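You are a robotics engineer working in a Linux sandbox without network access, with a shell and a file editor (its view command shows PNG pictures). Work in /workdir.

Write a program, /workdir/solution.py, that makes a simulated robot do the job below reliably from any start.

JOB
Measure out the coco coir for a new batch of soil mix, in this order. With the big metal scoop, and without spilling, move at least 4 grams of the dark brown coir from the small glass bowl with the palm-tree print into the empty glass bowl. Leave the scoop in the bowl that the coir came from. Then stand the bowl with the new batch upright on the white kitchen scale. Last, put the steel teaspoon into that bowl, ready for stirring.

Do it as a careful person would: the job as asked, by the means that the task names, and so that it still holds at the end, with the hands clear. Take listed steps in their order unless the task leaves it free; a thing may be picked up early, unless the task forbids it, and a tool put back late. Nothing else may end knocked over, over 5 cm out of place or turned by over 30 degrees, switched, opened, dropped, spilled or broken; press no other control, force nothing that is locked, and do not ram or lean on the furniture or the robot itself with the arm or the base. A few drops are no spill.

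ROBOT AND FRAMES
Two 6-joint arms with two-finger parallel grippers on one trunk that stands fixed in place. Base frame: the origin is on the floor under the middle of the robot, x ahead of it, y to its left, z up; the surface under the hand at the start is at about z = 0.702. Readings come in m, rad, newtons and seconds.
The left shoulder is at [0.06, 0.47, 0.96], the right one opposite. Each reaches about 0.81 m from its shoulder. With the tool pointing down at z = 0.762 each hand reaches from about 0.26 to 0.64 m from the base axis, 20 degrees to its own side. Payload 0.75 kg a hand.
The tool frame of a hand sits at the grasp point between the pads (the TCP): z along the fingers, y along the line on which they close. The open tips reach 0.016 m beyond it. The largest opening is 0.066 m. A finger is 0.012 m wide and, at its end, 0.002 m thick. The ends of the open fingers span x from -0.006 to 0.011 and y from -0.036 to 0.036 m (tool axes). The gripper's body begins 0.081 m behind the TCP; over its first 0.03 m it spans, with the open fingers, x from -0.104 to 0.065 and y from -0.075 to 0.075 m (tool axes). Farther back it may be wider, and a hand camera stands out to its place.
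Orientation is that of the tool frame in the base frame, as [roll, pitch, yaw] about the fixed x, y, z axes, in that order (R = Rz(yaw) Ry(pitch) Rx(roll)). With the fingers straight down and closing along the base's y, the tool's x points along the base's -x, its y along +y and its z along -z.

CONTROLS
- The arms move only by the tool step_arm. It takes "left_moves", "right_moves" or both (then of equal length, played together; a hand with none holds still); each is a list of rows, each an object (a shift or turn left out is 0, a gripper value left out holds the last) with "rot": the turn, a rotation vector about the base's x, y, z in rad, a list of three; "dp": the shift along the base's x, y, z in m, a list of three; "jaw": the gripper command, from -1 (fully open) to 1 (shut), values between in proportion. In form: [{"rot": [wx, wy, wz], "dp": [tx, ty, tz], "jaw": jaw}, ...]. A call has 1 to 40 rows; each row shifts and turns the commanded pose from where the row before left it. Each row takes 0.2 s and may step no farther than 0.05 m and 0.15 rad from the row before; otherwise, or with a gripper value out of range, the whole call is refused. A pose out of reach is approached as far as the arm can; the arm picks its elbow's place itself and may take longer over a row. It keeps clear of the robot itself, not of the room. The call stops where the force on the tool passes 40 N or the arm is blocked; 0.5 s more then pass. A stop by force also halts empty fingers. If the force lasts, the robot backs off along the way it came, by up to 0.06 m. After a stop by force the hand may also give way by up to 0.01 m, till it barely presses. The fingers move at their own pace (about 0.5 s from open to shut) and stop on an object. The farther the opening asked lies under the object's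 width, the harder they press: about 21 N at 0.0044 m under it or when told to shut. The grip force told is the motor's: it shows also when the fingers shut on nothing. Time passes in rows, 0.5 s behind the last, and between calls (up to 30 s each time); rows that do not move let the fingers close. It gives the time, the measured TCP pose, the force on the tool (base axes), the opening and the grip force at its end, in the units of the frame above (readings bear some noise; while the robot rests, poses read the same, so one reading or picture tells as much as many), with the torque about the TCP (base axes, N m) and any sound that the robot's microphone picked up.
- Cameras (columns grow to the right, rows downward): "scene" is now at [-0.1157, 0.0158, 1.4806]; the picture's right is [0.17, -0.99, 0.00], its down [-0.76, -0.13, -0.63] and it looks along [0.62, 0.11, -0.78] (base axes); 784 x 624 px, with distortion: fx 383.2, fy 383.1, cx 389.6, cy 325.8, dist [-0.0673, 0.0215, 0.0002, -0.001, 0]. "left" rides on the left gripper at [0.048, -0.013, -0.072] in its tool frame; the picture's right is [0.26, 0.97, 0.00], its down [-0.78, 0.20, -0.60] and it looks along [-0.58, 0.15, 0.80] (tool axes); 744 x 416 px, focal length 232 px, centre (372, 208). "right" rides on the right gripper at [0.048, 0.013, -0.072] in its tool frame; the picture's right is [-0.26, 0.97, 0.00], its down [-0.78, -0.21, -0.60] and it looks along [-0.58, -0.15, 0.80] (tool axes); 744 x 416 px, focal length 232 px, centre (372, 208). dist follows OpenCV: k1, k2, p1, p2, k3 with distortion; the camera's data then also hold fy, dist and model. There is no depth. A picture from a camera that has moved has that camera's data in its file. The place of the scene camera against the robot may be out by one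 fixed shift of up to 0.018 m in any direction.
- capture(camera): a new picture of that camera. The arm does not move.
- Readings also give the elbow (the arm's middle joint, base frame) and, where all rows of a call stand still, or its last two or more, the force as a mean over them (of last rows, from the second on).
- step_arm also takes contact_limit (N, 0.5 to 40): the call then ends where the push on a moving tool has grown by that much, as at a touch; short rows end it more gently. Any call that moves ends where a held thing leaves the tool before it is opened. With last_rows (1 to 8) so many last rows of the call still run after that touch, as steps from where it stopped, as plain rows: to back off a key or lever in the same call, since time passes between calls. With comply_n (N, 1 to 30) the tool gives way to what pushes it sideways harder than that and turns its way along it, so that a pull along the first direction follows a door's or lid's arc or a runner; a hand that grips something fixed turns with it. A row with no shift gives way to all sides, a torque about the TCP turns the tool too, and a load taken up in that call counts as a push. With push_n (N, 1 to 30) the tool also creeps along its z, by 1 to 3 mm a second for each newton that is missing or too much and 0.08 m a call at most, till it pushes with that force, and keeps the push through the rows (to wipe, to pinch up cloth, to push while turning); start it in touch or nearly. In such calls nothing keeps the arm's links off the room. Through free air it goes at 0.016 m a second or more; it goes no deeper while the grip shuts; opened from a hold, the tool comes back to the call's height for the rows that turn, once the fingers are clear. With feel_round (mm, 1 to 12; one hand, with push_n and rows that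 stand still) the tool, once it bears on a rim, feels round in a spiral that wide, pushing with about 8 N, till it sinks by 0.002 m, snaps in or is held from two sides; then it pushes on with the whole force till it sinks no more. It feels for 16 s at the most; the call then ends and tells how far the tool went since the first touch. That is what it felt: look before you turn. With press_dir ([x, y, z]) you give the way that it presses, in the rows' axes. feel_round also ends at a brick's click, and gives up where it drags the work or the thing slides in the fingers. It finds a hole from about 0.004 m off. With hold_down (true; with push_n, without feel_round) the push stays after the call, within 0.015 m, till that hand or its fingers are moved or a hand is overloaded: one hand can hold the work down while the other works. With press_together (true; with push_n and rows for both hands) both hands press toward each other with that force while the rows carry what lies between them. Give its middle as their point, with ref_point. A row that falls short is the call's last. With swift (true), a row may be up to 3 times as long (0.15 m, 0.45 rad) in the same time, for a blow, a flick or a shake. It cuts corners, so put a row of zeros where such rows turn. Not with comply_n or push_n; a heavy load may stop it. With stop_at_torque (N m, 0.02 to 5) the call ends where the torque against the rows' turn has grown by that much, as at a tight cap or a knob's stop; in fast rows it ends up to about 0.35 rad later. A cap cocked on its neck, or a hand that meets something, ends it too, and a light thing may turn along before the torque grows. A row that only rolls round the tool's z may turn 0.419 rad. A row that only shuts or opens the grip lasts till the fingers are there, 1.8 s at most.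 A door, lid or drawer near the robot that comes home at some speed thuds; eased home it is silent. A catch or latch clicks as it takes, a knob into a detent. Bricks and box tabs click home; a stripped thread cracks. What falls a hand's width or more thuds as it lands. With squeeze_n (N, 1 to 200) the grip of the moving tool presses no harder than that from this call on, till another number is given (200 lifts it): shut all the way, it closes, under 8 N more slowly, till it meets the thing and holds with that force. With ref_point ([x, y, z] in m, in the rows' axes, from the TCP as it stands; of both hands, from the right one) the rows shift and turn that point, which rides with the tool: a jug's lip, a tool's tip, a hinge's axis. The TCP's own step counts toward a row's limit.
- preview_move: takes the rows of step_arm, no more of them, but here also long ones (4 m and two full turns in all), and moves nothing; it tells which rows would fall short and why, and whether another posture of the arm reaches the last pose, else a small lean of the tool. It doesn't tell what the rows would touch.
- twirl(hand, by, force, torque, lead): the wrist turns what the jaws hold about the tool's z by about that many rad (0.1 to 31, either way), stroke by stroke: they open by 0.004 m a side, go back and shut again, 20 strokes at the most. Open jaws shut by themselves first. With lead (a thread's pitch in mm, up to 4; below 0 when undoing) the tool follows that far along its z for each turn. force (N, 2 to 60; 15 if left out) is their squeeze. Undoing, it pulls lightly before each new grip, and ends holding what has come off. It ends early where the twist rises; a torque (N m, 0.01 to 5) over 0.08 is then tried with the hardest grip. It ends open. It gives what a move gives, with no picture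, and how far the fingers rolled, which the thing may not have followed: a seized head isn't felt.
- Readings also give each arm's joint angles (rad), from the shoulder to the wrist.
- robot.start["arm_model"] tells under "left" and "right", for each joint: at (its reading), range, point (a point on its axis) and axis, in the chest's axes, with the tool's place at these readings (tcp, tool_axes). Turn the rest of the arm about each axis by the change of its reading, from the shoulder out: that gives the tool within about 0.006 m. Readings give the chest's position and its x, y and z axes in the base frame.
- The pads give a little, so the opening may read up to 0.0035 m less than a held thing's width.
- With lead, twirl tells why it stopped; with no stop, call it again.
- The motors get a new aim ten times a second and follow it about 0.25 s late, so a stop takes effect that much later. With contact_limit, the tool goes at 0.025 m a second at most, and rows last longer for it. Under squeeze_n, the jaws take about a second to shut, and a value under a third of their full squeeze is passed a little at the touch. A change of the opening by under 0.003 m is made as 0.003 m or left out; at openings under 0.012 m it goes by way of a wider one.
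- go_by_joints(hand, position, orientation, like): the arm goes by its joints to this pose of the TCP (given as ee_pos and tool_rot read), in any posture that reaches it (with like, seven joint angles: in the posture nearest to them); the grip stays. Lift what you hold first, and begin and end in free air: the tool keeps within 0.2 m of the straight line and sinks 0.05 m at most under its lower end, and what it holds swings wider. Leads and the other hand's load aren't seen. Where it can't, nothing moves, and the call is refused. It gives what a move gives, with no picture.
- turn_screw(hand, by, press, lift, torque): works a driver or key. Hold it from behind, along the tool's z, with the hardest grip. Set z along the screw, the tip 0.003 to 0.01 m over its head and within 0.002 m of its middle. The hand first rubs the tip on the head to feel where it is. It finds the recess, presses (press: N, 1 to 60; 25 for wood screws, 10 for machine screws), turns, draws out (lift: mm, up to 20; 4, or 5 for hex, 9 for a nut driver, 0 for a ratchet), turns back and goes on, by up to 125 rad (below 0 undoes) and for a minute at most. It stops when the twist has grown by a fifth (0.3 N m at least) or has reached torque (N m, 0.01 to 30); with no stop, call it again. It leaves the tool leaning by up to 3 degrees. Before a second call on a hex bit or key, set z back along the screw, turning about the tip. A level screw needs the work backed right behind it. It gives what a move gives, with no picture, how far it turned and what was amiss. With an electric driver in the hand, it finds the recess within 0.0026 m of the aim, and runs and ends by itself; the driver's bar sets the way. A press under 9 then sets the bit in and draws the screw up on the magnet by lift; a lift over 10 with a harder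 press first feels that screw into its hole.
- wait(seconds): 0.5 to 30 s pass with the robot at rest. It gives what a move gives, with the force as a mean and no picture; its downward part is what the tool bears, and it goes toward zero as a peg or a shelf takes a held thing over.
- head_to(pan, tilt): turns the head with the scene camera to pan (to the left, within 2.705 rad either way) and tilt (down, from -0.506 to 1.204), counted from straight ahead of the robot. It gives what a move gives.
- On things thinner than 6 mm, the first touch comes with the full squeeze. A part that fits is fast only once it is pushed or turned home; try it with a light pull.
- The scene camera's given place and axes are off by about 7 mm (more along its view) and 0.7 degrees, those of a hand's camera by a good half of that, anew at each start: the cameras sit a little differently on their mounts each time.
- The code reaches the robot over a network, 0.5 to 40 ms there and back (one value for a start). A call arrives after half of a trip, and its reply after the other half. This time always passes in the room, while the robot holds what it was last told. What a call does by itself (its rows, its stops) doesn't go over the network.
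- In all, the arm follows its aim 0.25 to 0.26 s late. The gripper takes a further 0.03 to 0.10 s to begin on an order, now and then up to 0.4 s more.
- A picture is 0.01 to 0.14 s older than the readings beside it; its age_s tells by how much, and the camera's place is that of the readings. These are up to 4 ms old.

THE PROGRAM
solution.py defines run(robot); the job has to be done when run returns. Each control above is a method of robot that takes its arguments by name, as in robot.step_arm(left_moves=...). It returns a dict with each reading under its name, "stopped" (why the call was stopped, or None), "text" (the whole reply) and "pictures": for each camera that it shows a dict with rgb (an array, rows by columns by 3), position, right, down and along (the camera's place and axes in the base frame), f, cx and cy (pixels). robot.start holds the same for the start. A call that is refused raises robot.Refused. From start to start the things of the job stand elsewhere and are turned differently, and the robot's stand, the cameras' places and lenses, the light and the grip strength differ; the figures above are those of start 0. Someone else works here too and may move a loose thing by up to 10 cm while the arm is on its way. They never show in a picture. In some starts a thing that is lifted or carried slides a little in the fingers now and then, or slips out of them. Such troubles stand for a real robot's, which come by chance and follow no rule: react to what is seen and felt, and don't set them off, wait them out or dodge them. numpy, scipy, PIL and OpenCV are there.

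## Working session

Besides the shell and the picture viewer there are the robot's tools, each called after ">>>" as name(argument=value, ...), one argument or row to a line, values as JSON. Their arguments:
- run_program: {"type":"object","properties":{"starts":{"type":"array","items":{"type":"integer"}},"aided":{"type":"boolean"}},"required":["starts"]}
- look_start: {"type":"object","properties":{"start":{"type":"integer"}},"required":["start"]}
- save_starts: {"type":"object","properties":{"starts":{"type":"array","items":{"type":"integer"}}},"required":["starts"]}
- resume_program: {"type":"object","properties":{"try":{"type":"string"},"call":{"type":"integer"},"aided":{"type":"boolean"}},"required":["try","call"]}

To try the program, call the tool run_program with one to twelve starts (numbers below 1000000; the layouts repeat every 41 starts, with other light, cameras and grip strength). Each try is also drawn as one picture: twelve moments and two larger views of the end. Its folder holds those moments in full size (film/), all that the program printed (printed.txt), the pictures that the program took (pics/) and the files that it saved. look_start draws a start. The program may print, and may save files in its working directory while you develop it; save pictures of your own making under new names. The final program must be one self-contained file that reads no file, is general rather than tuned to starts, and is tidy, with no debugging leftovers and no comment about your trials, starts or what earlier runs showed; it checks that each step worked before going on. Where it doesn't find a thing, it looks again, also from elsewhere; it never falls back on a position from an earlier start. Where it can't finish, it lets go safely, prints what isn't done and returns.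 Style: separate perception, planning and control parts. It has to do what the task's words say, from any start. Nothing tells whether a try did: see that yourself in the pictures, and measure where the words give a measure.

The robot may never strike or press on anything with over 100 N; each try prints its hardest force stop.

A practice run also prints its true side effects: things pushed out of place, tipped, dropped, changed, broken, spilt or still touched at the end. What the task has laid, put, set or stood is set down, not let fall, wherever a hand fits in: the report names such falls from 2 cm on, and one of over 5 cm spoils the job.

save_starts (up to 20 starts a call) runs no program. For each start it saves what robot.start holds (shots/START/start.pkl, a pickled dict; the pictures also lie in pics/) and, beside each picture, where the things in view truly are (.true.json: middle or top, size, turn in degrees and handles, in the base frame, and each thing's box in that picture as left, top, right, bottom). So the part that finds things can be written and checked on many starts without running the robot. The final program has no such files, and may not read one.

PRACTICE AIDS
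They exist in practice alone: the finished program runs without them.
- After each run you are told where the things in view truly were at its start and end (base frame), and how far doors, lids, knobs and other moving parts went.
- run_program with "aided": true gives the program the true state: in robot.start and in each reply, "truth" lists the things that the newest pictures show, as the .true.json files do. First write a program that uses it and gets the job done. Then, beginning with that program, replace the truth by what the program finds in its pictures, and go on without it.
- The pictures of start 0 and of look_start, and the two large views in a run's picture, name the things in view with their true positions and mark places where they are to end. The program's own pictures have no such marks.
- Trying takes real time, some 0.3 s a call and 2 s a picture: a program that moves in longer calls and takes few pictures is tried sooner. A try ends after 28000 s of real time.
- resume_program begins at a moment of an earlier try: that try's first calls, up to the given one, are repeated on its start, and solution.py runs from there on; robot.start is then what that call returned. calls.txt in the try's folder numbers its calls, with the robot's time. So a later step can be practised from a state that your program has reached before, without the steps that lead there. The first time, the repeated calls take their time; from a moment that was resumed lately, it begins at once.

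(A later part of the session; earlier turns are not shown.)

```bash
cd /workdir && cat src/60_job.py
```

```text
# =============================================================================
# The job
# =============================================================================

SIGHT = {SCOOP: 0.24, SPOON: 0.22, COIR_BOWL: 0.25, BATCH_BOWL: 0.27, SCALE: 0.32}
GRIPPED = {SCOOP: (0.009, 0.026), BATCH_BOWL: (0.001, 0.012), SPOON: (0.001, 0.012)}
GRAMS_ASKED = 4.0
NUDGE = 0.009
ROUNDS = 12


class Worker:
    """One arm with its planner: it travels, looks, grips, carries and lets go."""

    def __init__(self, rig, side, other_side, world):
        self.rig, self.arm, self.world = rig, rig.arms[side], world
        self.plan = Planner(self.arm, rig.arms[other_side], world)
        self.mate = self.held = self.hold = self.meant_hold = self.origin = None

    def park(self):
        if self.held is None and np.abs(self.arm.target() - PARKED).max() > 0.25:
            self.arm.glide(self.plan.route(PARKED))

    def travel(self, tool):
        """Go to a pose by a free way."""
        self.mate.park()
        load = None if self.held is None else carried(self.held, self.hold)
        self.arm.glide(self.plan.route(self.arm.inverse(tool), load, (self.held,)))
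        self.note_load()

    def slide(self, tools, step=0.012, turn=0.07, **options):
        """Go straight from pose to pose."""
        self.mate.park()
        path = self.arm.inverse(in_steps(Pose.chain(self.arm.forward(self.arm.target()), tools), step, turn))
        if self.arm.room(path[1:]).min() < -0.1 or np.abs(np.diff(path, axis=0)).max() > 0.8:
            raise Trouble(f"the {self.arm.side} arm can't follow its way")
        self.arm.follow(path[1:], **options)
        self.note_load()

    def carry(self, poses, step=0.012, turn=0.07):
        self.slide(poses @ self.hold, step, turn)

    def grips(self):
        """Whether the fingers stand as far apart as the held thing is thick."""
        by_wall = self.held is SCOOP and self.hold.p[0] > 0
        least, most = (-1, 0.008) if by_wall else GRIPPED[self.held]
        return least <= self.arm.opening() <= most

    def note_load(self):
        if self.held is not None:
            self.world.poses[self.held] = self.arm.pose() @ self.hold.inv()
            if not self.grips():
                raise Trouble(f"the {self.held.name} isn't in the fingers")

    def look(self, slack=0.002):
        """A picture by the hand's camera; with little slack, what it shows is placed as this hand sees it."""
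        view = self.rig.look(self.arm.side)
        view.slack[:2] = slack
        return view

    def release(self):
        shape, self.held = self.held, None
        self.arm.grip(0.8 * GAPE)
        self.slide(closing_in(shape, self.arm.forward(self.arm.target()))[0])

    def withdraw(self):
        """After a mishap: let go of what isn't gripped any more, and rise clear of the work."""
        if self.held is not None:
            self.world.poses[self.held] = self.arm.pose() @ self.hold.inv()
            self.held = self.held if self.grips() else None
        if self.held is None and self.arm.opening() < 0.7 * GAPE:
            self.arm.grip(GAPE)
        tool = self.arm.pose()
        lowest = tool.p if self.held is None else (tool @ self.hold.inv()).apply(self.held.MIDDLE)
        if lowest[2] < TABLE + 0.12 and self.held is not BATCH_BOWL:
            clear = tool if self.held else tool.shifted(-0.02 * tool.R[:, 2])
            self.slide(Pose.chain(clear, clear.shifted(UP * min(TABLE + 0.13 - lowest[2], 0.08))))
            self.arm.settle()

    def put_back(self):
        """Set the held thing down where it was taken from."""
        self.travel(self.origin.shifted(UP * 0.04) @ self.hold)
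        self.carry(self.origin, 0.005)
        self.release()


class Job:
    """The steps in their order. Each looks first, tells whether its result is there, and else works toward it."""

    def __init__(self, robot):
        self.rig, self.world = Rig(robot), World()
        self.poses = self.world.poses
        self.right, self.left = self.workers = [Worker(self.rig, *sides, self.world) for sides in (SIDES, SIDES[::-1])]
        self.right.mate, self.left.mate = self.left, self.right
        self.sweeps = self.loads = 0

    # ---- Looking

    def sweep(self):
        """Pictures of the whole table by the free hands and the head; each time from other places."""
        postures = SURVEY_POSTURES + np.array([0.12, -0.1, 0, 0, 0, 0.5]) * np.sin(2.0 * self.sweeps)
        self.sweeps += 1
        views = []
        for worker in self.workers:
            worker.mate.park()
            for joints in postures[worker.plan.tightness(postures, FULL_OPENING, None, ())[0] > 0.02]:
                if not worker.held:
                    worker.arm.glide(worker.plan.route(joints), 0.045, 0.14)
                    views.append(worker.look())
            worker.park()
        return views + [self.rig.look("scene")]

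    def survey(self):
        """Look over the table from many sides, calibrate by that, and find the things."""
        for arm in self.rig.arms.values():
            arm.glide([PARKED], 0.045, 0.14)
        self.rig.aim_head(0.0, 0.85)
        views = self.sweep()
        calibrate(self.rig, views)
        self.poses.clear()
        for shape in (SCALE, BATCH_BOWL, COIR_BOWL, SCOOP, SPOON):
            pose = find(shape, self.poses, views)
            if pose is None:
                raise Trouble(f"the {shape.name} can't be found")
            self.poses[shape] = pose
        self.world.clutter = Clutter(self.poses, views)
        return True

    def observe(self, shape, farther=0.0, toward=None, earlier=()):
        """A picture of a thing by a free hand's camera, from another side than the earlier ones."""
        points, eyes = self.poses[shape].apply(shape.outline(UP)[0][::4]), [view.pose.p for view in earlier]
        options = [(*worker.plan.view(points, SIGHT[shape] + farther, toward, eyes), worker)
                   for worker in self.workers if not worker.held]
        best, = cheapest(np.array([option[0] for option in options]), "no camera can get a view")
        _, tool, worker = options[best]
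        worker.travel(tool)
        if worker.arm.opening() < FULL_OPENING - 0.005:
            worker.arm.grip(FULL_OPENING)
        return worker.look()

    def note(self, shape, views):
        """Note where the pictures show a resting thing. Tells whether they show it."""
        pose = locate(shape, self.poses, views)
        if pose is not None:
            self.poses[shape] = pose
        return pose is not None

    def search(self, shape):
        """Look for a lost thing all over the table."""
        pose = find(shape, self.poses, self.sweep())
        if pose is not None:
            self.poses[shape] = pose

    def inspect(self, shape):
        """Look at a resting thing from close by; from farther off and then all over the table if it isn't found."""
        views = []
        for farther in (0.0, 0.0, 0.08, 0.08, 0.15, 0.15):
            views.append(self.observe(shape, farther, earlier=views))
            if len(views) > 1:
                latest = views[-3:] + [self.rig.look("scene")]
                if self.note(shape, latest):
                    return latest
        self.search(shape)
        raise Trouble(f"the {shape.name} isn't where it was last seen")

    def stayed(self, shape, views):
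        """Whether a thing is about where it was last seen."""
        before = self.poses[shape]
        if not self.note(shape, views):
            self.inspect(shape)
        distance, angle = before.gap(self.poses[shape])
        return distance < 0.012 and angle < 0.2

    def check_hold(self, worker, target):
        """Measure how the held thing sits in the fingers. Returns pictures of the target beside it."""
        shape, pose = worker.held, self.poses[worker.held]
        aside = np.cross(UP, pose.R[:, 0]) if shape is SCOOP else np.zeros(3)
        aside *= np.sign(aside @ (pose.p - worker.mate.arm.kin.shoulder))
        sides = []
        for _ in range(2):
            for thing, toward in ((shape, aside - UP), (target, None)):
                with suppress(NoWay):
                    sides.append(self.observe(thing, toward=toward, earlier=sides))
            worker.mate.park()
            views = sides + [worker.look(0.0005), self.rig.look("scene")]
            pose = worker.arm.pose() @ worker.hold.inv()
            pose = pose if shape is SPOON else in_hand(shape, pose, worker.arm.pose(), views)
            if pose:
                break
        else:
            raise Trouble(f"the {shape.name} isn't seen in the hand")
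        worker.hold = pose.inv() @ worker.arm.pose()
        worker.note_load()
        if shape is SCOOP:
            for view in views:
                view.hide(pose.apply(shape.hull))
        return views

    def lies_in(self, shape, bowl):
        return holds_tip(bowl, self.poses[bowl], shape, self.poses[shape])

    def grams_in_batch(self):
        view = self.observe(BATCH_BOWL)
        view.hide(self.poses[SCOOP].apply(SCOOP.hull))
        self.stayed(BATCH_BOWL, [view, self.rig.look("scene")])
        return coir_grams(self.poses[BATCH_BOWL], view)

    # ---- Handling

    def grasp(self, worker, shape, hold, askew=Pose()):
        """Close in on a thing and grip it, unless it has been moved meanwhile."""
        gape = gape_for(askew)
        ahead = np.array([NUDGE * (shape is SCOOP and hold.p[0] < 0), 0, 0])
        landing = askew @ hold.shifted(-ahead)
        self.world.failed_grips.append(self.poses[shape] @ askew @ hold)
        worker.arm.grip(gape)
        worker.travel(closing_in(shape, self.poses[shape] @ landing, gape)[0])
        hovering = worker.arm.target()
        if not self.stayed(shape, [worker.look(0.0003), self.rig.look("scene")]) or (hovering != worker.arm.target()).any():
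            raise Trouble(f"the {shape.name} isn't where it was")
        course = closing_in(shape, self.poses[shape] @ landing, gape)
        worker.slide(course[1])
        worker.arm.settle()
        worker.slide(course[2], 0.008, contact_limit=25)
        if ahead.any():
            worker.arm.grip(0.7 * gape)
            worker.slide(course[2].shifted(self.poses[shape].R @ ahead * 1.3), 0.006)
        worker.arm.grip(0.0)
        worker.origin = self.poses[shape] @ askew
        worker.held, worker.hold, worker.meant_hold = shape, worker.origin.inv() @ worker.arm.pose(), hold
        worker.note_load()
        self.world.failed_grips.pop()

    def take(self, workers, shape, use_of):
        """Pick up a utensil with a hold that serves for its use, or else lay it where such a hold can be had."""
        side, hold, askew, way = plan_pick([worker.plan for worker in workers], shape, use_of)
        worker = self.workers[SIDES.index(side)]
        self.grasp(worker, shape, hold, askew)
        if way is None:
            worker.slide(worker.plan.rising(worker.arm.pose(), carried(shape, worker.hold), (shape, worker.mate.arm)))
        else:
            worker.carry(way[1:-1])
            worker.arm.settle()
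            worker.carry(way[-1], 0.008)
            worker.release()

    def line_up(self, worker, target, approach):
        """Approach a target till it and the hold are seen to be as planned. Returns the rest of the way."""
        self.note(target, self.check_hold(worker, target))
        for _ in range(4):
            way = approach()
            hold, way = worker.hold, self.poses[target].inv() @ way
            if self.stayed(target, self.check_hold(worker, target)) and hold.gap(worker.hold)[1] < 0.12:
                way = self.poses[target] @ way
                worker.carry(way[0], 0.008, 0.04)
                worker.arm.settle()
                return way[1:]
        raise Trouble(f"the {worker.held.name} can't be lined up with the {target.name}")

    def poise(self, ways_of):
        """Bring the scoop over a bowl, to the start of the best of its ways there; between the bowls it is kept level."""
        worker = self.right
        ways, cost = ways_of(worker.hold)
        if self.world.scoop_over_bowls():
            ferry, way = worker.plan.joining(ways, cost, worker.hold)
            worker.carry(ferry, 0.008, 0.04)
        else:
            way = ways[cheapest(cost, "the scoop can't be brought over the bowl")]
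            worker.travel(way[0] @ worker.hold)
        return way

    def move_load(self):
        """One stroke through the coir, one pour, and back over the coir bowl."""
        worker = self.right
        stroke = self.line_up(worker, COIR_BOWL, partial(self.poise, worker.plan.strokes))
        dip, dig, rise = stroke[:5], stroke[5:11], stroke[11:]
        worker.carry(dip, 0.01, 0.07)
        worker.origin = dig[-1]
        worker.carry(Pose.chain(dig, rise), 0.005, 0.04)
        pour = self.line_up(worker, BATCH_BOWL, partial(self.poise, worker.plan.pours))
        poised = self.poses[SCOOP]
        self.loads += 1
        worker.carry(pour, 0.006, 0.05)
        self.rig.robot.wait(seconds=1.0)
        worker.carry(Pose.chain(pour[::-1], poised), 0.012, 0.1)
        self.check_hold(worker, BATCH_BOWL)
        self.poise(worker.plan.beddings)

    def lay_scoop(self, next_hold=None):
        """Lay the held scoop into the coir bowl."""
        worker = self.right
        beddings = partial(worker.plan.beddings, next_hold=next_hold)
        worker.carry(self.line_up(worker, COIR_BOWL, partial(self.poise, beddings)), 0.007, 0.06)
        worker.release()

    def bring_bowl(self):
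        """Carry the batch bowl, upright, to just over the scale's pan."""
        worker, held = self.left, self.poses[BATCH_BOWL]
        upright = Pose(held.p, rot_z(bearing(held.R[:, 0])))
        ways, cost = worker.plan.bowl_ways(BATCH_BOWL, upright, worker.hold, self.poses[SCALE].apply(SCALE.PAN))
        way = ways[cheapest(cost, "the batch bowl can't be brought to the scale")]
        worker.carry(way[1:-1])
        return way[-2:]

    def bring_spoon(self, worker):
        ways, cost = worker.plan.spoon_ways(worker.hold)
        way = ways[cheapest(cost, "the teaspoon can't be brought into the batch bowl")]
        worker.travel(way[0] @ worker.hold)
        return way

    # ---- The steps

    def fill(self):
        scoop_away = np.linalg.norm((self.poses[SCOOP].apply(SCOOP.LOAD) - self.poses[BATCH_BOWL].p)[:2]) > BATCH_BOWL.radius
        if self.loads and scoop_away and self.grams_in_batch() > GRAMS_ASKED * 1.4:
            return True
        if not self.right.held:
            self.inspect(SCOOP)
            self.take([self.right], SCOOP, Planner.scoop_use)
        if self.right.held:
            try:
                self.move_load()
            except NoWay:
                self.lay_scoop(self.right.meant_hold)
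        return False

    def leave_scoop(self):
        worker = self.right
        if not worker.held:
            self.note(COIR_BOWL, self.inspect(SCOOP))
            if self.lies_in(SCOOP, COIR_BOWL):
                return True
            self.take([worker], SCOOP, Planner.scoop_use)
        if worker.held:
            self.lay_scoop()
        return False

    def weigh(self):
        worker = self.left
        if not worker.held:
            self.stayed(SCALE, self.inspect(BATCH_BOWL))
            pan = self.poses[SCALE].apply(SCALE.PAN)
            if np.linalg.norm(self.poses[BATCH_BOWL].p - pan) < 0.025:
                return True
            self.grasp(worker, BATCH_BOWL, worker.plan.bowl_grip(BATCH_BOWL, pan))
            worker.carry(worker.origin.shifted(UP * 0.045), 0.008)
            worker.arm.settle()
        standing = self.line_up(worker, SCALE, self.bring_bowl)[-1]
        worker.carry(standing.shifted(UP * -0.008), 0.004)
        worker.release()
        return False

    def add_spoon(self):
        if not any(worker.held for worker in self.workers):
            self.note(BATCH_BOWL, self.inspect(SPOON))
            if self.lies_in(SPOON, BATCH_BOWL):
                return True
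            self.take(self.workers, SPOON, Planner.spoon_use)
        for worker in self.workers:
            if worker.held:
                worker.carry(self.line_up(worker, BATCH_BOWL, partial(self.bring_spoon, worker)), 0.008)
                worker.release()
        return False

    def attempt(self, action):
        """The action's result, or the trouble that it ran into."""
        try:
            return action()
        except (Trouble, self.rig.robot.Refused) as trouble:
            return trouble

    def achieve(self, step):
        """Work at a step till its result is seen. Returns what kept it from being done, if anything."""
        problem = "its result isn't seen"
        for _ in range(ROUNDS):
            outcome = self.attempt(step)
            if outcome is True:
                return None
            if outcome:
                problem = outcome
                for worker in self.workers:
                    self.attempt(worker.withdraw)
        return problem

    def work(self):
        steps = [("finding the things", self.survey), ("moving the coir into the empty bowl", self.fill),
                 ("leaving the scoop in the coir bowl", self.leave_scoop),
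                 ("standing the batch on the scale", self.weigh), ("putting the teaspoon in", self.add_spoon)]
        for k, (_, step) in enumerate(steps):
            problem = self.achieve(step)
            if problem:
                print(f"Stopped, since {problem}. Not done: {'; '.join(name for name, _ in steps[k:])}.")
                break
        if self.right.held is SCOOP and self.world.scoop_over_bowls():
            self.attempt(self.lay_scoop)
        for worker in self.workers:
            if worker.held:
                self.attempt(worker.put_back)
            self.attempt(worker.park)


def run(robot):
    Job(robot).work()
```

```bash
cd /workdir && cat dev/t7.py dev/t5.py dev/build.sh dev/ed.py && cat runs/030_start58/out.txt | head -120
```

```text
# teaspoon plans on all layouts
from t5 import *
rng=np.random.default_rng(0)
for i in map(int,sys.argv[1:]):
    r=spoon_world(i)
    if not r: continue
    rig,w,T=r; home=w.poses[SPOON]; PL=planners(rig,w)
    c=[p.picking(SPOON)[1] for p in PL]; msg=f"{i:2d} {home.p[:2]} {np.degrees(bearing(home.R[:,0])):4.0f} R {np.isfinite(c[0]).sum():3d} {c[0].min():.1f} L {np.isfinite(c[1]).sum():3d} {c[1].min():.1f} "
    try:
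        side,hold,sk,way=plan_pick(PL,SPOON,Planner.spoon_use); msg+=f"{side} {angles(hold)} skew {np.degrees(bearing(sk.R[:,0])):.0f} {'shift' if way else ''}"
    except Trouble as e: msg+=str(e)
    print(msg,flush=True)
# teaspoon picks after a random shift
from lay import *
import time
def spoon_world(i):
    rig,w,T=layout(i); park(rig)
    if 'teaspoon' not in T: return None
    w.poses[SPOON]=flat(T['teaspoon']); w.poses[BATCH_BOWL]=Pose(w.poses[SCALE].apply(SCALE.PAN))
    w.poses[SCOOP]=w.poses[COIR_BOWL]@Pose(R=rot_z(np.radians(-10)-bearing(w.poses[COIR_BOWL].R[:,0])))@BEDDING[-1]
    return rig,w,T
if __name__=='__main__':
  rng=np.random.default_rng(int(sys.argv[1])); bad=n=0
  for i in range(int(sys.argv[1]),41,2):
    r=spoon_world(i)
    if not r: continue
    rig,w,T=r; home=w.poses[SPOON]; PL=planners(rig,w); msg=f"{i:2d} {home.p[:2]} {np.degrees(bearing(home.R[:,0])):4.0f} "
    for k in range(6):
        w.poses[SPOON]=home.shifted(heading(rng.uniform(0,6.28))*rng.uniform(0.05,0.1))
        if w.distance(w.poses[SPOON].apply(SPOON.hull),(SPOON,)).min()<0.01: continue
        n+=1; c=[p.picking(SPOON)[1].min() for p in PL]
        if not np.isfinite(c).any(): bad+=1; msg+=f" X{w.poses[SPOON].p[:2].round(3)} d={[round(float(np.linalg.norm(w.poses[SPOON].p-p.arm.kin.shoulder)),3) for p in PL]}"
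    print(msg,flush=True)
  print(bad,n)
#!/bin/bash
# [REPLAY="run,n"] build.sh [experiment files]  -> solution.py ; also dev/sol.py for offline use
cd /workdir
R=None; [ -n "$REPLAY" ] && R="('${REPLAY%,*}',${REPLAY#*,})"
{ cat src/*.py dev/harness.py; echo "REPLAY=$R"; [ -n "$1" ] && cat "$@"; } > dev/sol.py
if [ -n "$1" ]; then cp dev/sol.py solution.py; else cat src/*.py > solution.py; fi
python3 -m py_compile solution.py
import re
G,S,C,K,P_,L,J=['/workdir/src/'+f for f in ('10_geometry.py','15_shapes.py','20_control.py','30_calibration.py','40_perception.py','50_planning.py','60_job.py')]
def sub(path,a,b,n=1):
    s=open(path).read(); assert s.count(a)>=1,(path,a); assert n==0 or s.count(a)==1,('many',a); open(path,'w').write(s.replace(a,b))
def between(path,a,b,new):
    s=open(path).read(); i=s.index(a); j=s.index(b,i) if b else len(s); open(path,'w').write(s[:i]+new+s[j:])
[0 v0 t0] survey
   #0 find scale v0-16 [368 243 703] ypr[1 0 0] ev 0.57/922 other 0.29/947  2.0s
   #1 find batch bowl v0-16 [420  53 702] ypr[0 0 0] ev 0.51/951 other 0.13/733  1.6s
   #2 find coir bowl v0-16 [ 480 -155  702] ypr[0 0 0] ev 0.35/1031 other 0.28/737  1.5s
   #3 find scoop v0-16 [ 298 -178  727] ypr[-99   0 -11] ev 0.55/1039 other 0.24/996  7.5s
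   #4 find teaspoon v0-16 [605 165 702] ypr[-176   -1   -1] ev 0.39/1141 other 0.24/560  3.1s
[54 v17 t90] fill
[54 v17 t90] inspect scoop
   #5 locate scoop v17-19 [ 298 -176  727] ypr[-99  -2 -11] ev 0.58/390 other 0.25/379 moved [0 2 1] 2deg 0.6s
[61 v20 t123] take scoop
[61 v20 t123] grasp scoop
   #6 locate scoop v20-21 [ 297 -179  726] ypr[-98  -1 -10] ev 0.49/206 other 0.21/101 moved [-1 -3 -2] 2deg 0.5s
   MOVED 72 flour scoop [0.295, -0.201, 0.723] 81.0 -> [0.292, -0.201, 0.723] 83.0 tilt 2
   -> right open 0.0165 planned [-12   0   0] ypr[180  20 180] err [ 2.085 -1.841  1.335]
[73 v22 t142] move_load
[73 v22 t142] check_hold coir bowl
   #7 in_hand scoop v22-25 [ 296 -176  854] ypr[-96   2  -6] ev 0.50/240 other 0.07/249 moved [-1 -2  1] 4deg 0.5s
   held scoop open 0.0165 F [ 3.  4. -5.] hold [-12   1   0] ypr[ 179   22 -177] ([0.294, -0.197, 0.849], 3)
   #8 locate coir bowl v22-25 [ 479 -155  702] ypr[0 0 0] ev 0.48/141 other 0.13/115 moved [-1 -1  0] 0deg 0.2s
[86 v26 t182] check_hold coir bowl
   #9 in_hand scoop v26-29 [404 -80 830] ypr[-45 -10  -3] ev 0.49/222 other 0.18/242 moved [0 0 0] 3deg 0.5s
   held scoop open 0.0165 F [-1. -2.  1.] hold [-12   1  -1] ypr[ 178   22 -180] ([0.418, -0.095, 0.828], 13)
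   #10 locate coir bowl v26-29 [ 479 -153  702] ypr[0 0 0] ev 0.22/123 other 0.07/112 moved [-1  2  0] 0deg 0.2s
[101 v30 t215] check_hold batch bowl
   #11 in_hand scoop v30-33 [408 -78 833] ypr[-44  -8  -1] ev 0.39/149 other - moved [ 2  0 -3] 3deg 0.4s
   held scoop open 0.0158 F [ 3.  6. -5.] hold [-13   0   1] ypr[176  24 178] ([0.425, -0.097, 0.832], 13)
   #12 locate batch bowl v30-33 [420  53 702] ypr[0 0 0] ev 0.53/261 other 0.08/126 moved [ 0 -1  0] 0deg 0.2s
[112 v34 t239] check_hold batch bowl
   #13 in_hand scoop v34-37 [333   2 831] ypr[26 -9  2] ev 0.46/234 other 0.16/222 moved [3 1 1] 3deg 0.6s
   held scoop open 0.0158 F [-2. -4.  2.] hold [-17  -1   0] ypr[180  25 179] ([0.351, 0.011, 0.829], 16)
   #14 locate batch bowl v34-37 [420  52 702] ypr[0 0 0] ev 0.65/192 other 0.06/107 moved [0 0 0] 0deg 0.2s
[128 v38 t278] check_hold batch bowl
   #15 in_hand scoop v38-41 [330   0 828] ypr[30 -7  1] ev 0.49/234 other 0.18/265 moved [ 2  1 -2] 3deg 0.6s
   held scoop open 0.0156 F [ 4.  8. -7.] hold [-19  -1   0] ypr[-180   28  179] ([0.347, 0.01, 0.827], 15)
[139 v42 t300] fill
[139 v42 t300] grams_in_batch
   #16 locate batch bowl v42-43 [420  53 702] ypr[0 0 0] ev 0.57/192 other 0.10/142 moved [1 1 0] 0deg 0.1s
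   grams 5.839899999999999
[143 v44 t305] leave_scoop
[143 v44 t305] check_hold coir bowl
   #17 in_hand scoop v44-47 [ 372 -152  838] ypr[  1 -10   0] ev 0.49/262 other 0.16/253 moved [-1  1  2] 1deg 0.5s
   held scoop open 0.0156 F [ 2.  5. -6.] hold [-18  -2  -2] ypr[179  28 179] ([0.392, -0.153, 0.835], 16)
   #18 locate coir bowl v44-47 [ 480 -155  702] ypr[0 0 0] ev 0.47/186 other 0.06/122 moved [ 1 -2  0] 0deg 0.1s
[154 v48 t323] check_hold coir bowl
   #19 in_hand scoop v48-51 [ 374 -157  834] ypr[ 0 -8  1] ev 0.45/265 other 0.17/253 moved [0 0 1] 2deg 0.5s
   held scoop open 0.0156 F [-2. -2.  3.] hold [-18  -2  -3] ypr[-180   30  180] ([0.393, -0.158, 0.83], 16)
   #20 locate coir bowl v48-51 [ 480 -156  702] ypr[0 0 0] ev 0.48/181 other 0.09/108 moved [0 0 0] 0deg 0.1s
[167 v52 t351] release
   MOVED 168 flour scoop [0.429, -0.157, 0.79] 180.0 -> [0.427, -0.157, 0.79] -179.0 tilt 31
   MOVED 169 flour scoop [0.427, -0.157, 0.79] -179.0 -> [0.427, -0.157, 0.79] -179.0 tilt 32
[169 v52 t354] leave_scoop
[169 v52 t354] inspect scoop
   #21 locate scoop v52-54 [ 411 -156  805] ypr[ 1 30  2] ev 0.44/390 other 0.18/370 moved [-5 -2 -1] 1deg 1.0s
   #22 locate coir bowl v52-54 [ 480 -155  702] ypr[0 0 0] ev 0.45/241 other 0.13/194 moved [0 1 0] 0deg 0.1s
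[177 v55 t368] weigh
[177 v55 t368] inspect batch bowl
   MOVED 178 flour scoop [0.427, -0.157, 0.79] -179.0 -> [0.427, -0.157, 0.79] -179.0 tilt 33
   #23 locate batch bowl v55-57 [420  52 702] ypr[0 0 0] ev 0.55/284 other 0.06/226 moved [-1  0  0] 0deg 0.1s
   #24 locate scale v55-57 [369 243 703] ypr[0 0 0] ev 0.67/209 other 0.44/194 moved [1 0 0] 0deg 0.2s
[185 v58 t385] grasp batch bowl
   #25 locate batch bowl v58-59 [421  52 702] ypr[0 0 0] ev 0.44/122 other 0.13/107 moved [1 0 0] 0deg 0.1s
   MOVED 194 medium palm-print bowl [0.42, 0.05, 0.742] -90.0 -> [0.418, 0.051, 0.743] -92.0 tilt 1
   -> left open 0.0032 planned [21 78 67] ypr[ 165    0 -168] err [ 2.584 -4.309  1.442]
[196 v60 t399] check_hold scale
   #26 in_hand batch bowl v60-63 [425  58 728] ypr[-2 -6  7] ev 0.40/261 other - moved [ -3   1 -15] 9deg 0.3s
   held batch bowl open 0.0025 F [ 5. -5. -9.] hold [26 76 73] ypr[ 167   -4 -160] ([0.419, 0.05, 0.768], 6)
   #27 locate scale v60-63 [368 243 702] ypr[1 0 0] ev 0.65/288 other 0.35/292 moved [ 0  0 -1] 0deg 0.2s
   MOVED 207 flour scoop [0.427, -0.157, 0.79] -179.0 -> [0.427, -0.157, 0.79] -179.0 tilt 34
[207 v64 t424] check_hold scale
   #28 in_hand batch bowl v64-67 [383 240 755] ypr[-3  3 -2] ev 0.44/249 other - moved [-1 -1 -2] 4deg 0.3s
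   held batch bowl open 0.0025 F [ 8. -2. -9.] hold [26 77 78] ypr[ 168   -1 -162] ([0.387, 0.239, 0.798], 4)
   #29 locate scale v64-67 [369 243 702] ypr[1 0 0] ev 0.57/323 other 0.28/318 moved [0 0 0] 0deg 0.2s
[220 v68 t448] release
   MOVED 221 flour scoop [0.427, -0.157, 0.789] -179.0 -> [0.427, -0.158, 0.789] -179.0 tilt 35
   MOVED 221 medium palm-print bowl [0.39, 0.24, 0.761] -94.0 -> [0.39, 0.239, 0.76] -94.0 tilt 0
[222 v68 t451] weigh
[222 v68 t451] inspect batch bowl
   #30 locate batch bowl v68-70 [389 242 720] ypr[-2  0  0] ev 0.52/279 other 0.06/184 moved [0 0 3] 1deg 0.2s
   #31 locate scale v68-70 [369 244 702] ypr[1 0 0] ev 0.50/249 other 0.26/270 moved [0 1 0] 0deg 0.2s
[233 v72 t466] add_spoon
[233 v72 t466] inspect teaspoon
   #32 locate teaspoon v72-74 [605 165 702] ypr[-174   -1   -1] ev 0.49/270 other 0.23/228 moved [0 1 0] 2deg 0.3s
   #33 locate batch bowl v72-74 [389 242 720] ypr[-2  0  0] ev 0.39/113 other 0.14/96 moved [0 0 0] 0deg 0.2s
[240 v75 t481] take teaspoon
   TROUBLE 240 the teaspoon can't be picked up where it lies
[240 v75 t481] add_spoon
[240 v75 t481] inspect teaspoon
   #34 locate teaspoon v75-77 [605 164 702] ypr[-175   -1   -1] ev 0.58/201 other 0.19/258 moved [ 0 -1  0] 1deg 0.3s
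   #35 locate batch bowl v75-77 [388 241 720] ypr[-2  0  0] ev 0.37/111 other 0.15/96 moved [-1 -1  0] 0deg 0.2s
[247 v78 t497] take teaspoon
   TROUBLE 247 the teaspoon can't be picked up where it lies
[249 v78 t502] add_spoon
[249 v78 t502] inspect teaspoon
   #36 locate teaspoon v78-80 [605 164 702] ypr[-175   -1   -1] ev 0.59/201 other 0.23/213 moved [0 0 0] 0deg 0.3s
   #37 locate batch bowl v78-80 [388 240 720] ypr[-2  0  0] ev 0.40/122 other 0.14/96 moved [ 0 -1  0] 0deg 0.2s
[256 v81 t511] take teaspoon
   TROUBLE 256 the teaspoon can't be picked up where it lies
[256 v81 t511] add_spoon
[256 v81 t511] inspect teaspoon
   #38 locate teaspoon v81-83 [605 165 702] ypr[-174   -1   -1] ev 0.48/270 other 0.23/228 moved [1 1 0] 1deg 0.3s
   #39 locate batch bowl v81-83 [389 242 720] ypr[-2  0  0] ev 0.39/118 other 0.14/96 moved [1 2 0] 0deg 0.2s
[263 v84 t526] take teaspoon
   TROUBLE 263 the teaspoon can't be picked up where it lies
[263 v84 t526] add_spoon
[263 v84 t526] inspect teaspoon
   #40 locate teaspoon v84-86 [605 164 702] ypr[-175   -1   -1] ev 0.57/201 other 0.19/258 moved [ 0 -1  0] 1deg 0.2s
   #41 locate batch bowl v84-86 [388 241 720] ypr[-2  0  0] ev 0.37/111 other 0.14/96 moved [-1 -2  0] 0deg 0.2s
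[270 v87 t543] take teaspoon
   TROUBLE 270 the teaspoon can't be picked up where it lies
[272 v87 t547] add_spoon
[272 v87 t547] inspect teaspoon
   #42 locate teaspoon v87-89 [605 164 703] ypr[-175   -1   -1] ev 0.59/201 other 0.23/213 moved [0 0 0] 0deg 0.3s
   #43 locate batch bowl v87-89 [388 240 720] ypr[-2  0  0] ev 0.39/123 other 0.14/96 moved [0 0 0] 0deg 0.2s
[279 v90 t557] take teaspoon
[279 v90 t557] grasp teaspoon
   #44 locate teaspoon v90-91 [604 165 703] ypr[-175   -1   -1] ev 0.54/102 other 0.14/90 moved [-1  1  0] 0deg 0.2s
   MOVED 288 teaspoon [0.606, 0.16, 0.709] -176.0 -> [0.607, 0.16, 0.709] -177.0 tilt 1
   -> left open 0.0046 planned [-3 -1 21] ypr[   3   27 -174] err [-0.744  0.956  1.802]
[291 v92 t577] release
   MOVED 292 teaspoon [0.406, 0.042, 0.709] -152.0 -> [0.407, 0.041, 0.709] -152.0 tilt 0
```

```bash
cd /workdir && cat src/10_geometry.py src/20_control.py
```

```text
"""Measure out coco coir: scoop it into the empty bowl, leave the scoop in the
coir bowl, stand the new batch on the scale and put the teaspoon into it.

Parts: geometry, control, perception, planning, and the job that ties them together.
All lengths are in metres, all angles in radians, all poses in the base frame.
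"""
from contextlib import suppress
from functools import lru_cache, partial

import cv2
import numpy as np
from scipy import ndimage
from scipy.sparse.csgraph import dijkstra
from scipy.spatial.distance import cdist
from scipy.spatial.transform import Rotation

cv2.setNumThreads(1)

# =============================================================================
# Geometry
# =============================================================================

TABLE = 0.702
PLATE = np.array([[-0.5, -0.7, 0.765], [0.185, 0.7, 0.832]])
UP = np.array([0.0, 0.0, 1.0])
SIDES = ("right", "left")


class Trouble(Exception):
    """A step that could not be done."""


class NoWay(Trouble):
    """A step for which no move can be planned."""


def unit(v):
    v = np.asarray(v, float)
    return v / np.linalg.norm(v, axis=-1, keepdims=True)


def wrap(angle):
    return (angle + np.pi) % (2 * np.pi) - np.pi


def heading(angle):
    return np.stack([np.cos(angle), np.sin(angle), np.zeros(np.shape(angle))], -1)


def bearing(v):
    return np.arctan2(v[..., 1], v[..., 0])


def combinations(*values):
    """Every way to take one of each list, as one flat array for each list."""
    return [a.ravel() for a in np.meshgrid(*values, indexing="ij")]


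def rot_about(axis, angle):
    i, j = (axis + 1) % 3, (axis + 2) % 3
    R = np.zeros(np.shape(angle) + (3, 3))
    R[..., axis, axis] = 1
    R[..., i, i] = R[..., j, j] = np.cos(angle)
    R[..., j, i] = np.sin(angle)
    R[..., i, j] = -R[..., j, i]
    return R


rot_x, rot_y, rot_z = (partial(rot_about, axis) for axis in range(3))


def rot_exp(w):
    w = np.array(w, float)
    return Rotation.from_rotvec(w.reshape(-1, 3)).as_matrix().reshape(w.shape + (3,))


def rot_log(R):
    return Rotation.from_matrix(np.array(R).reshape(-1, 3, 3)).as_rotvec().reshape(R.shape[:-1])


def turned(R, v):
    return (R @ np.asarray(v, float)[..., None])[..., 0]


def back(R):
    return np.swapaxes(R, -1, -2)


class Pose:
    """A rigid transform, or a whole array of them: positions and rotation matrices."""

    def __init__(self, p=(0, 0, 0), R=np.eye(3)):
        self.shape = np.broadcast_shapes(np.shape(p)[:-1], np.shape(R)[:-2])
        self.p = np.zeros(self.shape + (3,)) + p
        self.R = np.zeros(self.shape + (3, 3)) + R

    @staticmethod
    def chain(*parts):
        """Single poses and rows of poses, joined to one row."""
        return Pose(np.concatenate([part.p.reshape(-1, 3) for part in parts]),
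                    np.concatenate([part.R.reshape(-1, 3, 3) for part in parts]))

    @staticmethod
    def courses(*stages):
        """Arrays of poses, joined along a new last axis."""
        shape = np.broadcast_shapes(*(stage.shape for stage in stages))
        return Pose(np.stack([np.broadcast_to(stage.p, shape + (3,)) for stage in stages], -2),
                    np.stack([np.broadcast_to(stage.R, shape + (3, 3)) for stage in stages], -3))

    def __getitem__(self, index):
        index = index if isinstance(index, tuple) else (index,)
        return Pose(self.p[index + (slice(None),)], self.R[index + (slice(None),) * 2])

    def __matmul__(self, other):
        return Pose(self.p + turned(self.R, other.p), self.R @ other.R)

    def inv(self):
        return Pose(-turned(back(self.R), self.p), back(self.R))

    def apply(self, points):
        moved = np.asarray(points, float) @ back(self.R)
        return moved + (self.p[..., None, :] if self.shape and np.ndim(points) > 1 else self.p)

    def shifted(self, shift):
        return Pose(self.p + shift, self.R)

    def nudged(self, change):
        """Shifted by the first three numbers and turned by the last three, in its own axes."""
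        return self @ Pose(change[..., :3], rot_exp(change[..., 3:]))

    def toward(self, other, share):
        share = np.asarray(share, float)[..., None]
        turn = rot_exp(share * rot_log(other.R @ back(self.R)))
        return Pose(self.p + share * (other.p - self.p), turn @ self.R)

    def gap(self, other):
        """Distance and angle to another pose."""
        return np.linalg.norm(other.p - self.p, axis=-1), np.linalg.norm(rot_log(other.R @ back(self.R)), axis=-1)


def in_steps(poses, step, turn):
    """A row of poses, with more put between them so that neighbours lie close."""
    dense = [poses[0]]
    for k in range(poses.shape[0] - 1):
        distance, angle = poses[k].gap(poses[k + 1])
        n = int(max(distance / step, angle / turn)) + 1
        dense.append(poses[k].toward(poses[k + 1], np.arange(1, n + 1) / n))
    return Pose.chain(*dense)


class Kinematics:
    """One arm's six joints, from the shoulder out."""

    UPPER, FORE, HAND, CRANK = 0.3059, 0.3, 0.1997, 0.1974

    def __init__(self, side, start):
        model = start["arm_model"][side]
        limits = np.delete(np.array(model["range"]), 2, axis=0)
        self.low, self.high = limits.T
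        self.shoulder = np.array(start["chest position"]) + model["point"][1]
        self.sign = 1 if side == "right" else -1

    def links(self, joints):
        """The elbow's place, the wrist's place and the tool's pose."""
        q = np.moveaxis(joints, -1, 0)
        waist = rot_z(self.sign * q[0])
        fore = waist @ rot_y(q[1] + q[2])
        R = fore @ rot_z(self.sign * q[3]) @ rot_y(q[4]) @ rot_z(self.sign * q[5])
        elbow = self.shoulder + (waist @ rot_y(q[1] + self.CRANK))[..., 2] * self.UPPER
        wrist = elbow + fore[..., 2] * self.FORE
        return elbow, wrist, Pose(wrist + R[..., 2] * self.HAND, R)

    def forward(self, joints):
        return self.links(joints)[2]

    def sag(self, q):
        """How far the joints give under the arm's own weight."""
        level, steep = np.sin(q[1] + q[2]), np.cos(q[1] + q[2])
        return np.array([0.0, 0.0156 * np.sin(q[1] + self.CRANK) + 0.0114 * level, 0.0054 * level,
                         -0.0087 * level * np.sin(q[3]) * np.sin(q[4]),
                         0.0042 * (steep * np.sin(q[4]) + level * np.cos(q[3]) * np.cos(q[4])), 0.0])

    def inverse(self, tool):
        """Joint angles with the elbow up and the wrist's bend positive; the elbow is straight if out of reach."""
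        d = tool.p - tool.R[..., 2] * self.HAND - self.shoulder
        span = np.clip(np.linalg.norm(d, axis=-1), 0.02, self.UPPER + self.FORE - 1e-6)
        rise = np.arctan2(np.hypot(d[..., 0], d[..., 1]), d[..., 2])
        upper = rise - np.arccos((self.UPPER**2 + span**2 - self.FORE**2) / (2 * self.UPPER * span))
        fore = rise + np.arccos((self.FORE**2 + span**2 - self.UPPER**2) / (2 * self.FORE * span))
        M = back(rot_z(bearing(d)) @ rot_y(fore)) @ tool.R
        return np.stack([self.sign * bearing(d), upper - self.CRANK, fore - upper + self.CRANK,
                         self.sign * np.arctan2(M[..., 1, 2], M[..., 0, 2]),
                         np.arccos(np.clip(M[..., 2, 2], -1, 1)),
                         self.sign * np.arctan2(M[..., 2, 1], -M[..., 2, 0])], -1)


class View:
    """A picture with its camera's pose and lens."""

    def __init__(self, picture, name):
        self.name = name
        self.rgb = picture["rgb"]
        u, _, vt = np.linalg.svd(np.column_stack([picture[k] for k in ("right", "down", "along")]))
        self.pose = Pose(picture["position"], u @ vt)
        self.lens = np.array([[picture["f"], 0, picture["cx"] - 0.5],
                              [0, picture.get("fy", picture["f"]), picture["cy"] - 0.5], [0, 0, 1]])
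        self.dist = np.array(picture.get("dist", np.zeros(5)), float)
        self.mount, self.joints = self.pose, None
        self.free = np.ones(self.rgb.shape[:2], np.float32)
        self.slack = np.full(3, 0.002)

    def project(self, points):
        """Pixels of the points; far outside the picture for those behind the camera."""
        c = (np.asarray(points, float) - self.pose.p) @ self.pose.R
        depth = np.maximum(c[..., 2], 1e-4)
        x, y = c[..., 0] / depth, c[..., 1] / depth
        if self.dist.any():
            k1, k2, p1, p2, k3 = self.dist
            r2 = np.minimum(x * x + y * y, 3.0)
            gain = 1 + r2 * (k1 + r2 * (k2 + r2 * k3))
            x, y = (x * gain + 2 * p1 * x * y + p2 * (r2 + 2 * x * x),
                    y * gain + p1 * (r2 + 2 * y * y) + 2 * p2 * x * y)
        pixels = np.stack([x, y], -1) * np.diag(self.lens)[:2] + self.lens[:2, 2]
        return np.where(c[..., 2:] > 1e-3, np.clip(pixels, -1e4, 1e4), -1e4)

    def rays(self, pixels):
        """Unit directions of the pixels in the camera's own axes."""
        flat = cv2.undistortPoints(np.asarray(pixels, float).reshape(-1, 1, 2), self.lens, self.dist)
        return unit(np.c_[flat[:, 0], np.ones(len(flat))])

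    def silhouette(self, points):
        """The pixels that the hull of the points covers, with a small border."""
        pixels, inside = self.project(points), np.zeros(self.free.shape, np.float32)
        if (pixels > -1e4).all():
            cv2.fillConvexPoly(inside, cv2.convexHull(pixels.astype(np.int32)), 1)
        return cv2.dilate(inside, np.ones((5, 5)))

    def hide(self, points):
        self.free *= 1 - self.silhouette(points)

    def hide_robot(self, cover):
        """Mark what the robot's base plate and a cover of balls hide."""
        height, width = self.free.shape
        pixels = np.stack(np.meshgrid(np.arange(1.5, width, 4), np.arange(1.5, height, 4)), -1)
        rays, middles = self.rays(pixels) @ self.pose.R.T, cover[:, :3] - self.pose.p
        grazing = (middles**2).sum(1) - cover[:, 3]**2
        hit = (rays @ middles.T > np.sqrt(np.where(grazing > 0, grazing, np.inf))).any(1)
        for z in PLATE[:, 2]:
            reach = (z - self.pose.p[2]) / rays[:, 2]
            hit |= (reach > 0) & (self.pose.p[0] + reach * rays[:, 0] < PLATE[1, 0] + 0.004)
        hidden = cv2.resize(hit.reshape(pixels.shape[:2]).astype(np.float32), (width, height))
        self.free *= cv2.dilate(hidden, np.ones((3, 3))) == 0

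    def sample(self, image, points):
        """The image's values where the points appear; zero outside it."""
        pixels = self.project(points).astype(np.float32)
        grid = pixels.reshape(-1, pixels.shape[-2], 2)
        values = cv2.remap(image, grid[..., 0], grid[..., 1], cv2.INTER_LINEAR)
        return values.reshape(pixels.shape[:-1] + image.shape[2:])

    def shows(self, points):
        return self.sample(self.free, points) > 0.99


class Grid:
    """A rectangle of the table seen from above: rows run along x, columns along y."""

    def __init__(self, x0, x1, y0, y1, cell):
        self.origin, self.cell = np.array([x0, y0]), cell
        self.x, self.y = np.meshgrid(np.arange(x0, x1, cell), np.arange(y0, y1, cell), indexing="ij")

    def points(self, z):
        return np.stack([self.x, self.y, np.full_like(self.x, z)], -1)

    def place(self, index):
        return self.origin + np.asarray(index) * self.cell


# =============================================================================
# Control
# =============================================================================

PARKED = np.array([-0.15, -0.35, 1.9, 0.0, 1.5, 0.0])
FULL_OPENING = 0.066
WOOD = np.array([1.0, 0.743, 0.49])


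def white_balance(view):
    """Gains for red, green and blue with which the table shows in the usual colour of its wood."""
    colours = view.sample(view.rgb, Grid(0.22, 0.55, -0.4, 0.35, 0.005).points(TABLE)).reshape(-1, 3).astype(float)
    wood = colours[(colours[:, 0] > 1.5 * colours[:, 2]) & (colours[:, 0] > 60)]
    return np.clip(WOOD / np.median(wood / wood[:, :1], axis=0), 0.8, 1.25) if len(wood) > 200 else np.ones(3)


class Arm:
    """Moves one arm along paths of true joint angles.

    The true angles are the read ones plus offsets that calibration finds. The joints sag under
    the arm's weight and trail by their friction, so the command leads by that much.
    """

    PLAY = np.array([0.0022, 0.017, 0.0065, 0.002, 0.003, 0.0016])

    def __init__(self, rig, side):
        self.rig, self.side = rig, side
        self.kin = Kinematics(side, rig.reading)
        self.offsets = np.zeros(6)
        self.base_error = np.zeros(3)
        self.mount_error = np.zeros(6)
        self.way = np.zeros(6)
        self.anchor()
        self.camera = View(rig.reading["pictures"][side], side)
        self.camera.pose = self.read_pose().inv() @ self.camera.pose
        for wedge in HAND.wedges(FULL_OPENING):
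            self.camera.hide(wedge)

    def read(self, name):
        return self.rig.reading[f"{self.side}_{name}"]

    def read_pose(self):
        return Pose(self.read("ee_pos"), Rotation.from_euler("xyz", self.read("tool_rot")).as_matrix())

    def read_joints(self):
        return self.kin.inverse(self.read_pose())

    def joints(self):
        return self.read_joints() + self.offsets

    def target(self):
        """The joint angles that were last asked for."""
        return self.goal + self.offsets

    def forward(self, q):
        return self.kin.forward(q).shifted(self.base_error)

    def pose(self):
        return self.forward(self.joints())

    def inverse(self, tool):
        return self.kin.inverse(tool.shifted(-self.base_error))

    def room(self, q):
        """How far the joints are from their ends, from a straight elbow and a straight wrist."""
        read = q - self.offsets
        low = np.maximum(self.kin.low, [-np.inf, -np.inf, 0.55, -np.inf, 0.15, -np.inf])
        return np.minimum(read - low, self.kin.high - read).min(-1)

    def bulk(self):
        """A few large balls that cover the whole arm."""
        elbow, wrist, tool = self.kin.links(self.joints())
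        return np.r_[balls(np.linspace(self.kin.shoulder, elbow, 5), 0.07), balls(np.linspace(elbow, wrist, 7), 0.05),
                     placed(tool, HAND.BULK)]

    def cover(self, with_hand):
        """Balls that cover the arm closely."""
        elbow, wrist, tool = self.kin.links(self.joints())
        links = np.r_[balls(np.linspace(self.kin.shoulder, elbow, 8), 0.045), balls(np.linspace(elbow, wrist, 10), 0.038)]
        return np.r_[links, placed(tool, np.r_[HAND.fingers(self.opening()), HAND.BODY])] if with_hand else links

    def opening(self):
        return self.read("opening")

    def command(self, q):
        """The pose to ask for so that the joints come to rest at these readings."""
        return self.kin.forward(q - self.kin.sag(q) + self.way * self.PLAY)

    def anchor(self):
        """Reckon from the present reading what pose the arm was last told."""
        self.goal = self.read_joints()
        self.aim = self.command(self.goal)

    def _rows_to(self, read_goal):
        self.way = np.clip(self.way + (read_goal - self.goal) / 0.004, -1, 1)
        self.goal = read_goal
        aim = self.command(read_goal)
        distance, angle = self.aim.gap(aim)
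        n = int(max(distance / 0.048, angle / 0.145)) + 1
        row = {"dp": ((aim.p - self.aim.p) / n).tolist(), "rot": (rot_log(aim.R @ self.aim.R.T) / n).tolist()}
        self.aim = aim
        return [dict(row) for _ in range(n)]

    def _send(self, rows, **options):
        for k in range(0, len(rows), 40):
            self.rig.reading = self.rig.robot.step_arm(**{f"{self.side}_moves": rows[k:k + 40]}, **options)
            stopped = self.rig.reading["stopped"] or ("out of reach" in self.rig.reading["text"] and "it fell short")
            if stopped:
                self.way = np.zeros(6)
                self.anchor()
                raise Trouble(f"the {self.side} arm stopped: {stopped}")

    def follow(self, path, **options):
        """Play the joint angles, one set to a row."""
        self._send([row for q in path for row in self._rows_to(q - self.offsets)], **options)

    def glide(self, path, speed=0.035, turn=0.12):
        """Go straight in joint space from each set of joint angles to the next."""
        dense, here = [], self.target()
        for q in path:
            distance = self.forward(here).gap(self.forward(q))[0]
            n = int(max(distance / speed, np.abs(q - here).max() / turn)) + 1
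            dense += [here + (q - here) * (k + 1) / n for k in range(n)]
            here = q
        self.follow(dense + [here])
        self.anchor()

    def settle(self):
        """Come to rest in free air, so that the next move makes up for what the last one missed."""
        self.rig.reading = self.rig.robot.wait(seconds=0.5)
        self.anchor()

    def grip(self, width, **options):
        """Move the fingers to an opening; zero shuts them on whatever lies between."""
        jaw = float(np.clip(1 - 2 * width / FULL_OPENING, -1, 1))
        self._send([{"jaw": jaw}, {"jaw": jaw}], **options)


class Rig:
    """The robot's two arms and three cameras."""

    def __init__(self, robot):
        self.robot = robot
        self.reading = robot.start
        self.arms = {side: Arm(self, side) for side in SIDES}
        self.scene_error = np.zeros(6)
        self.gains = {name: white_balance(View(picture, name)) for name, picture in robot.start["pictures"].items()}

    def aim_head(self, pan, tilt):
        self.reading = self.robot.head_to(pan=pan, tilt=tilt)

    def look(self, name):
        """A new picture, with the camera's pose as calibration has it and the robot's own parts masked."""
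        arm = self.arms.get(name)
        if arm:
            self.reading = self.robot.wait(seconds=0.5)
        view = View(self.robot.capture(camera=name)["pictures"][name], name)
        view.rgb = cv2.transform(view.rgb, np.diag(self.gains[name]))
        if arm:
            view.joints = arm.read_joints()
            view.mount = arm.kin.forward(view.joints).inv() @ view.pose
        self.place_camera(view)
        view.hide_robot(np.concatenate([other.cover(other is not arm) for other in self.arms.values()]))
        if arm:
            for wedge in HAND.wedges(arm.opening() + (0.012 if arm.opening() < 0.02 else 0)):
                view.hide((view.pose @ view.mount.inv()).apply(wedge))
        return view

    def place_camera(self, view):
        if view.name in SIDES:
            arm = self.arms[view.name]
            view.pose = arm.forward(view.joints + arm.offsets).nudged(arm.mount_error) @ view.mount
        else:
            view.pose = view.mount.nudged(self.scene_error)
```

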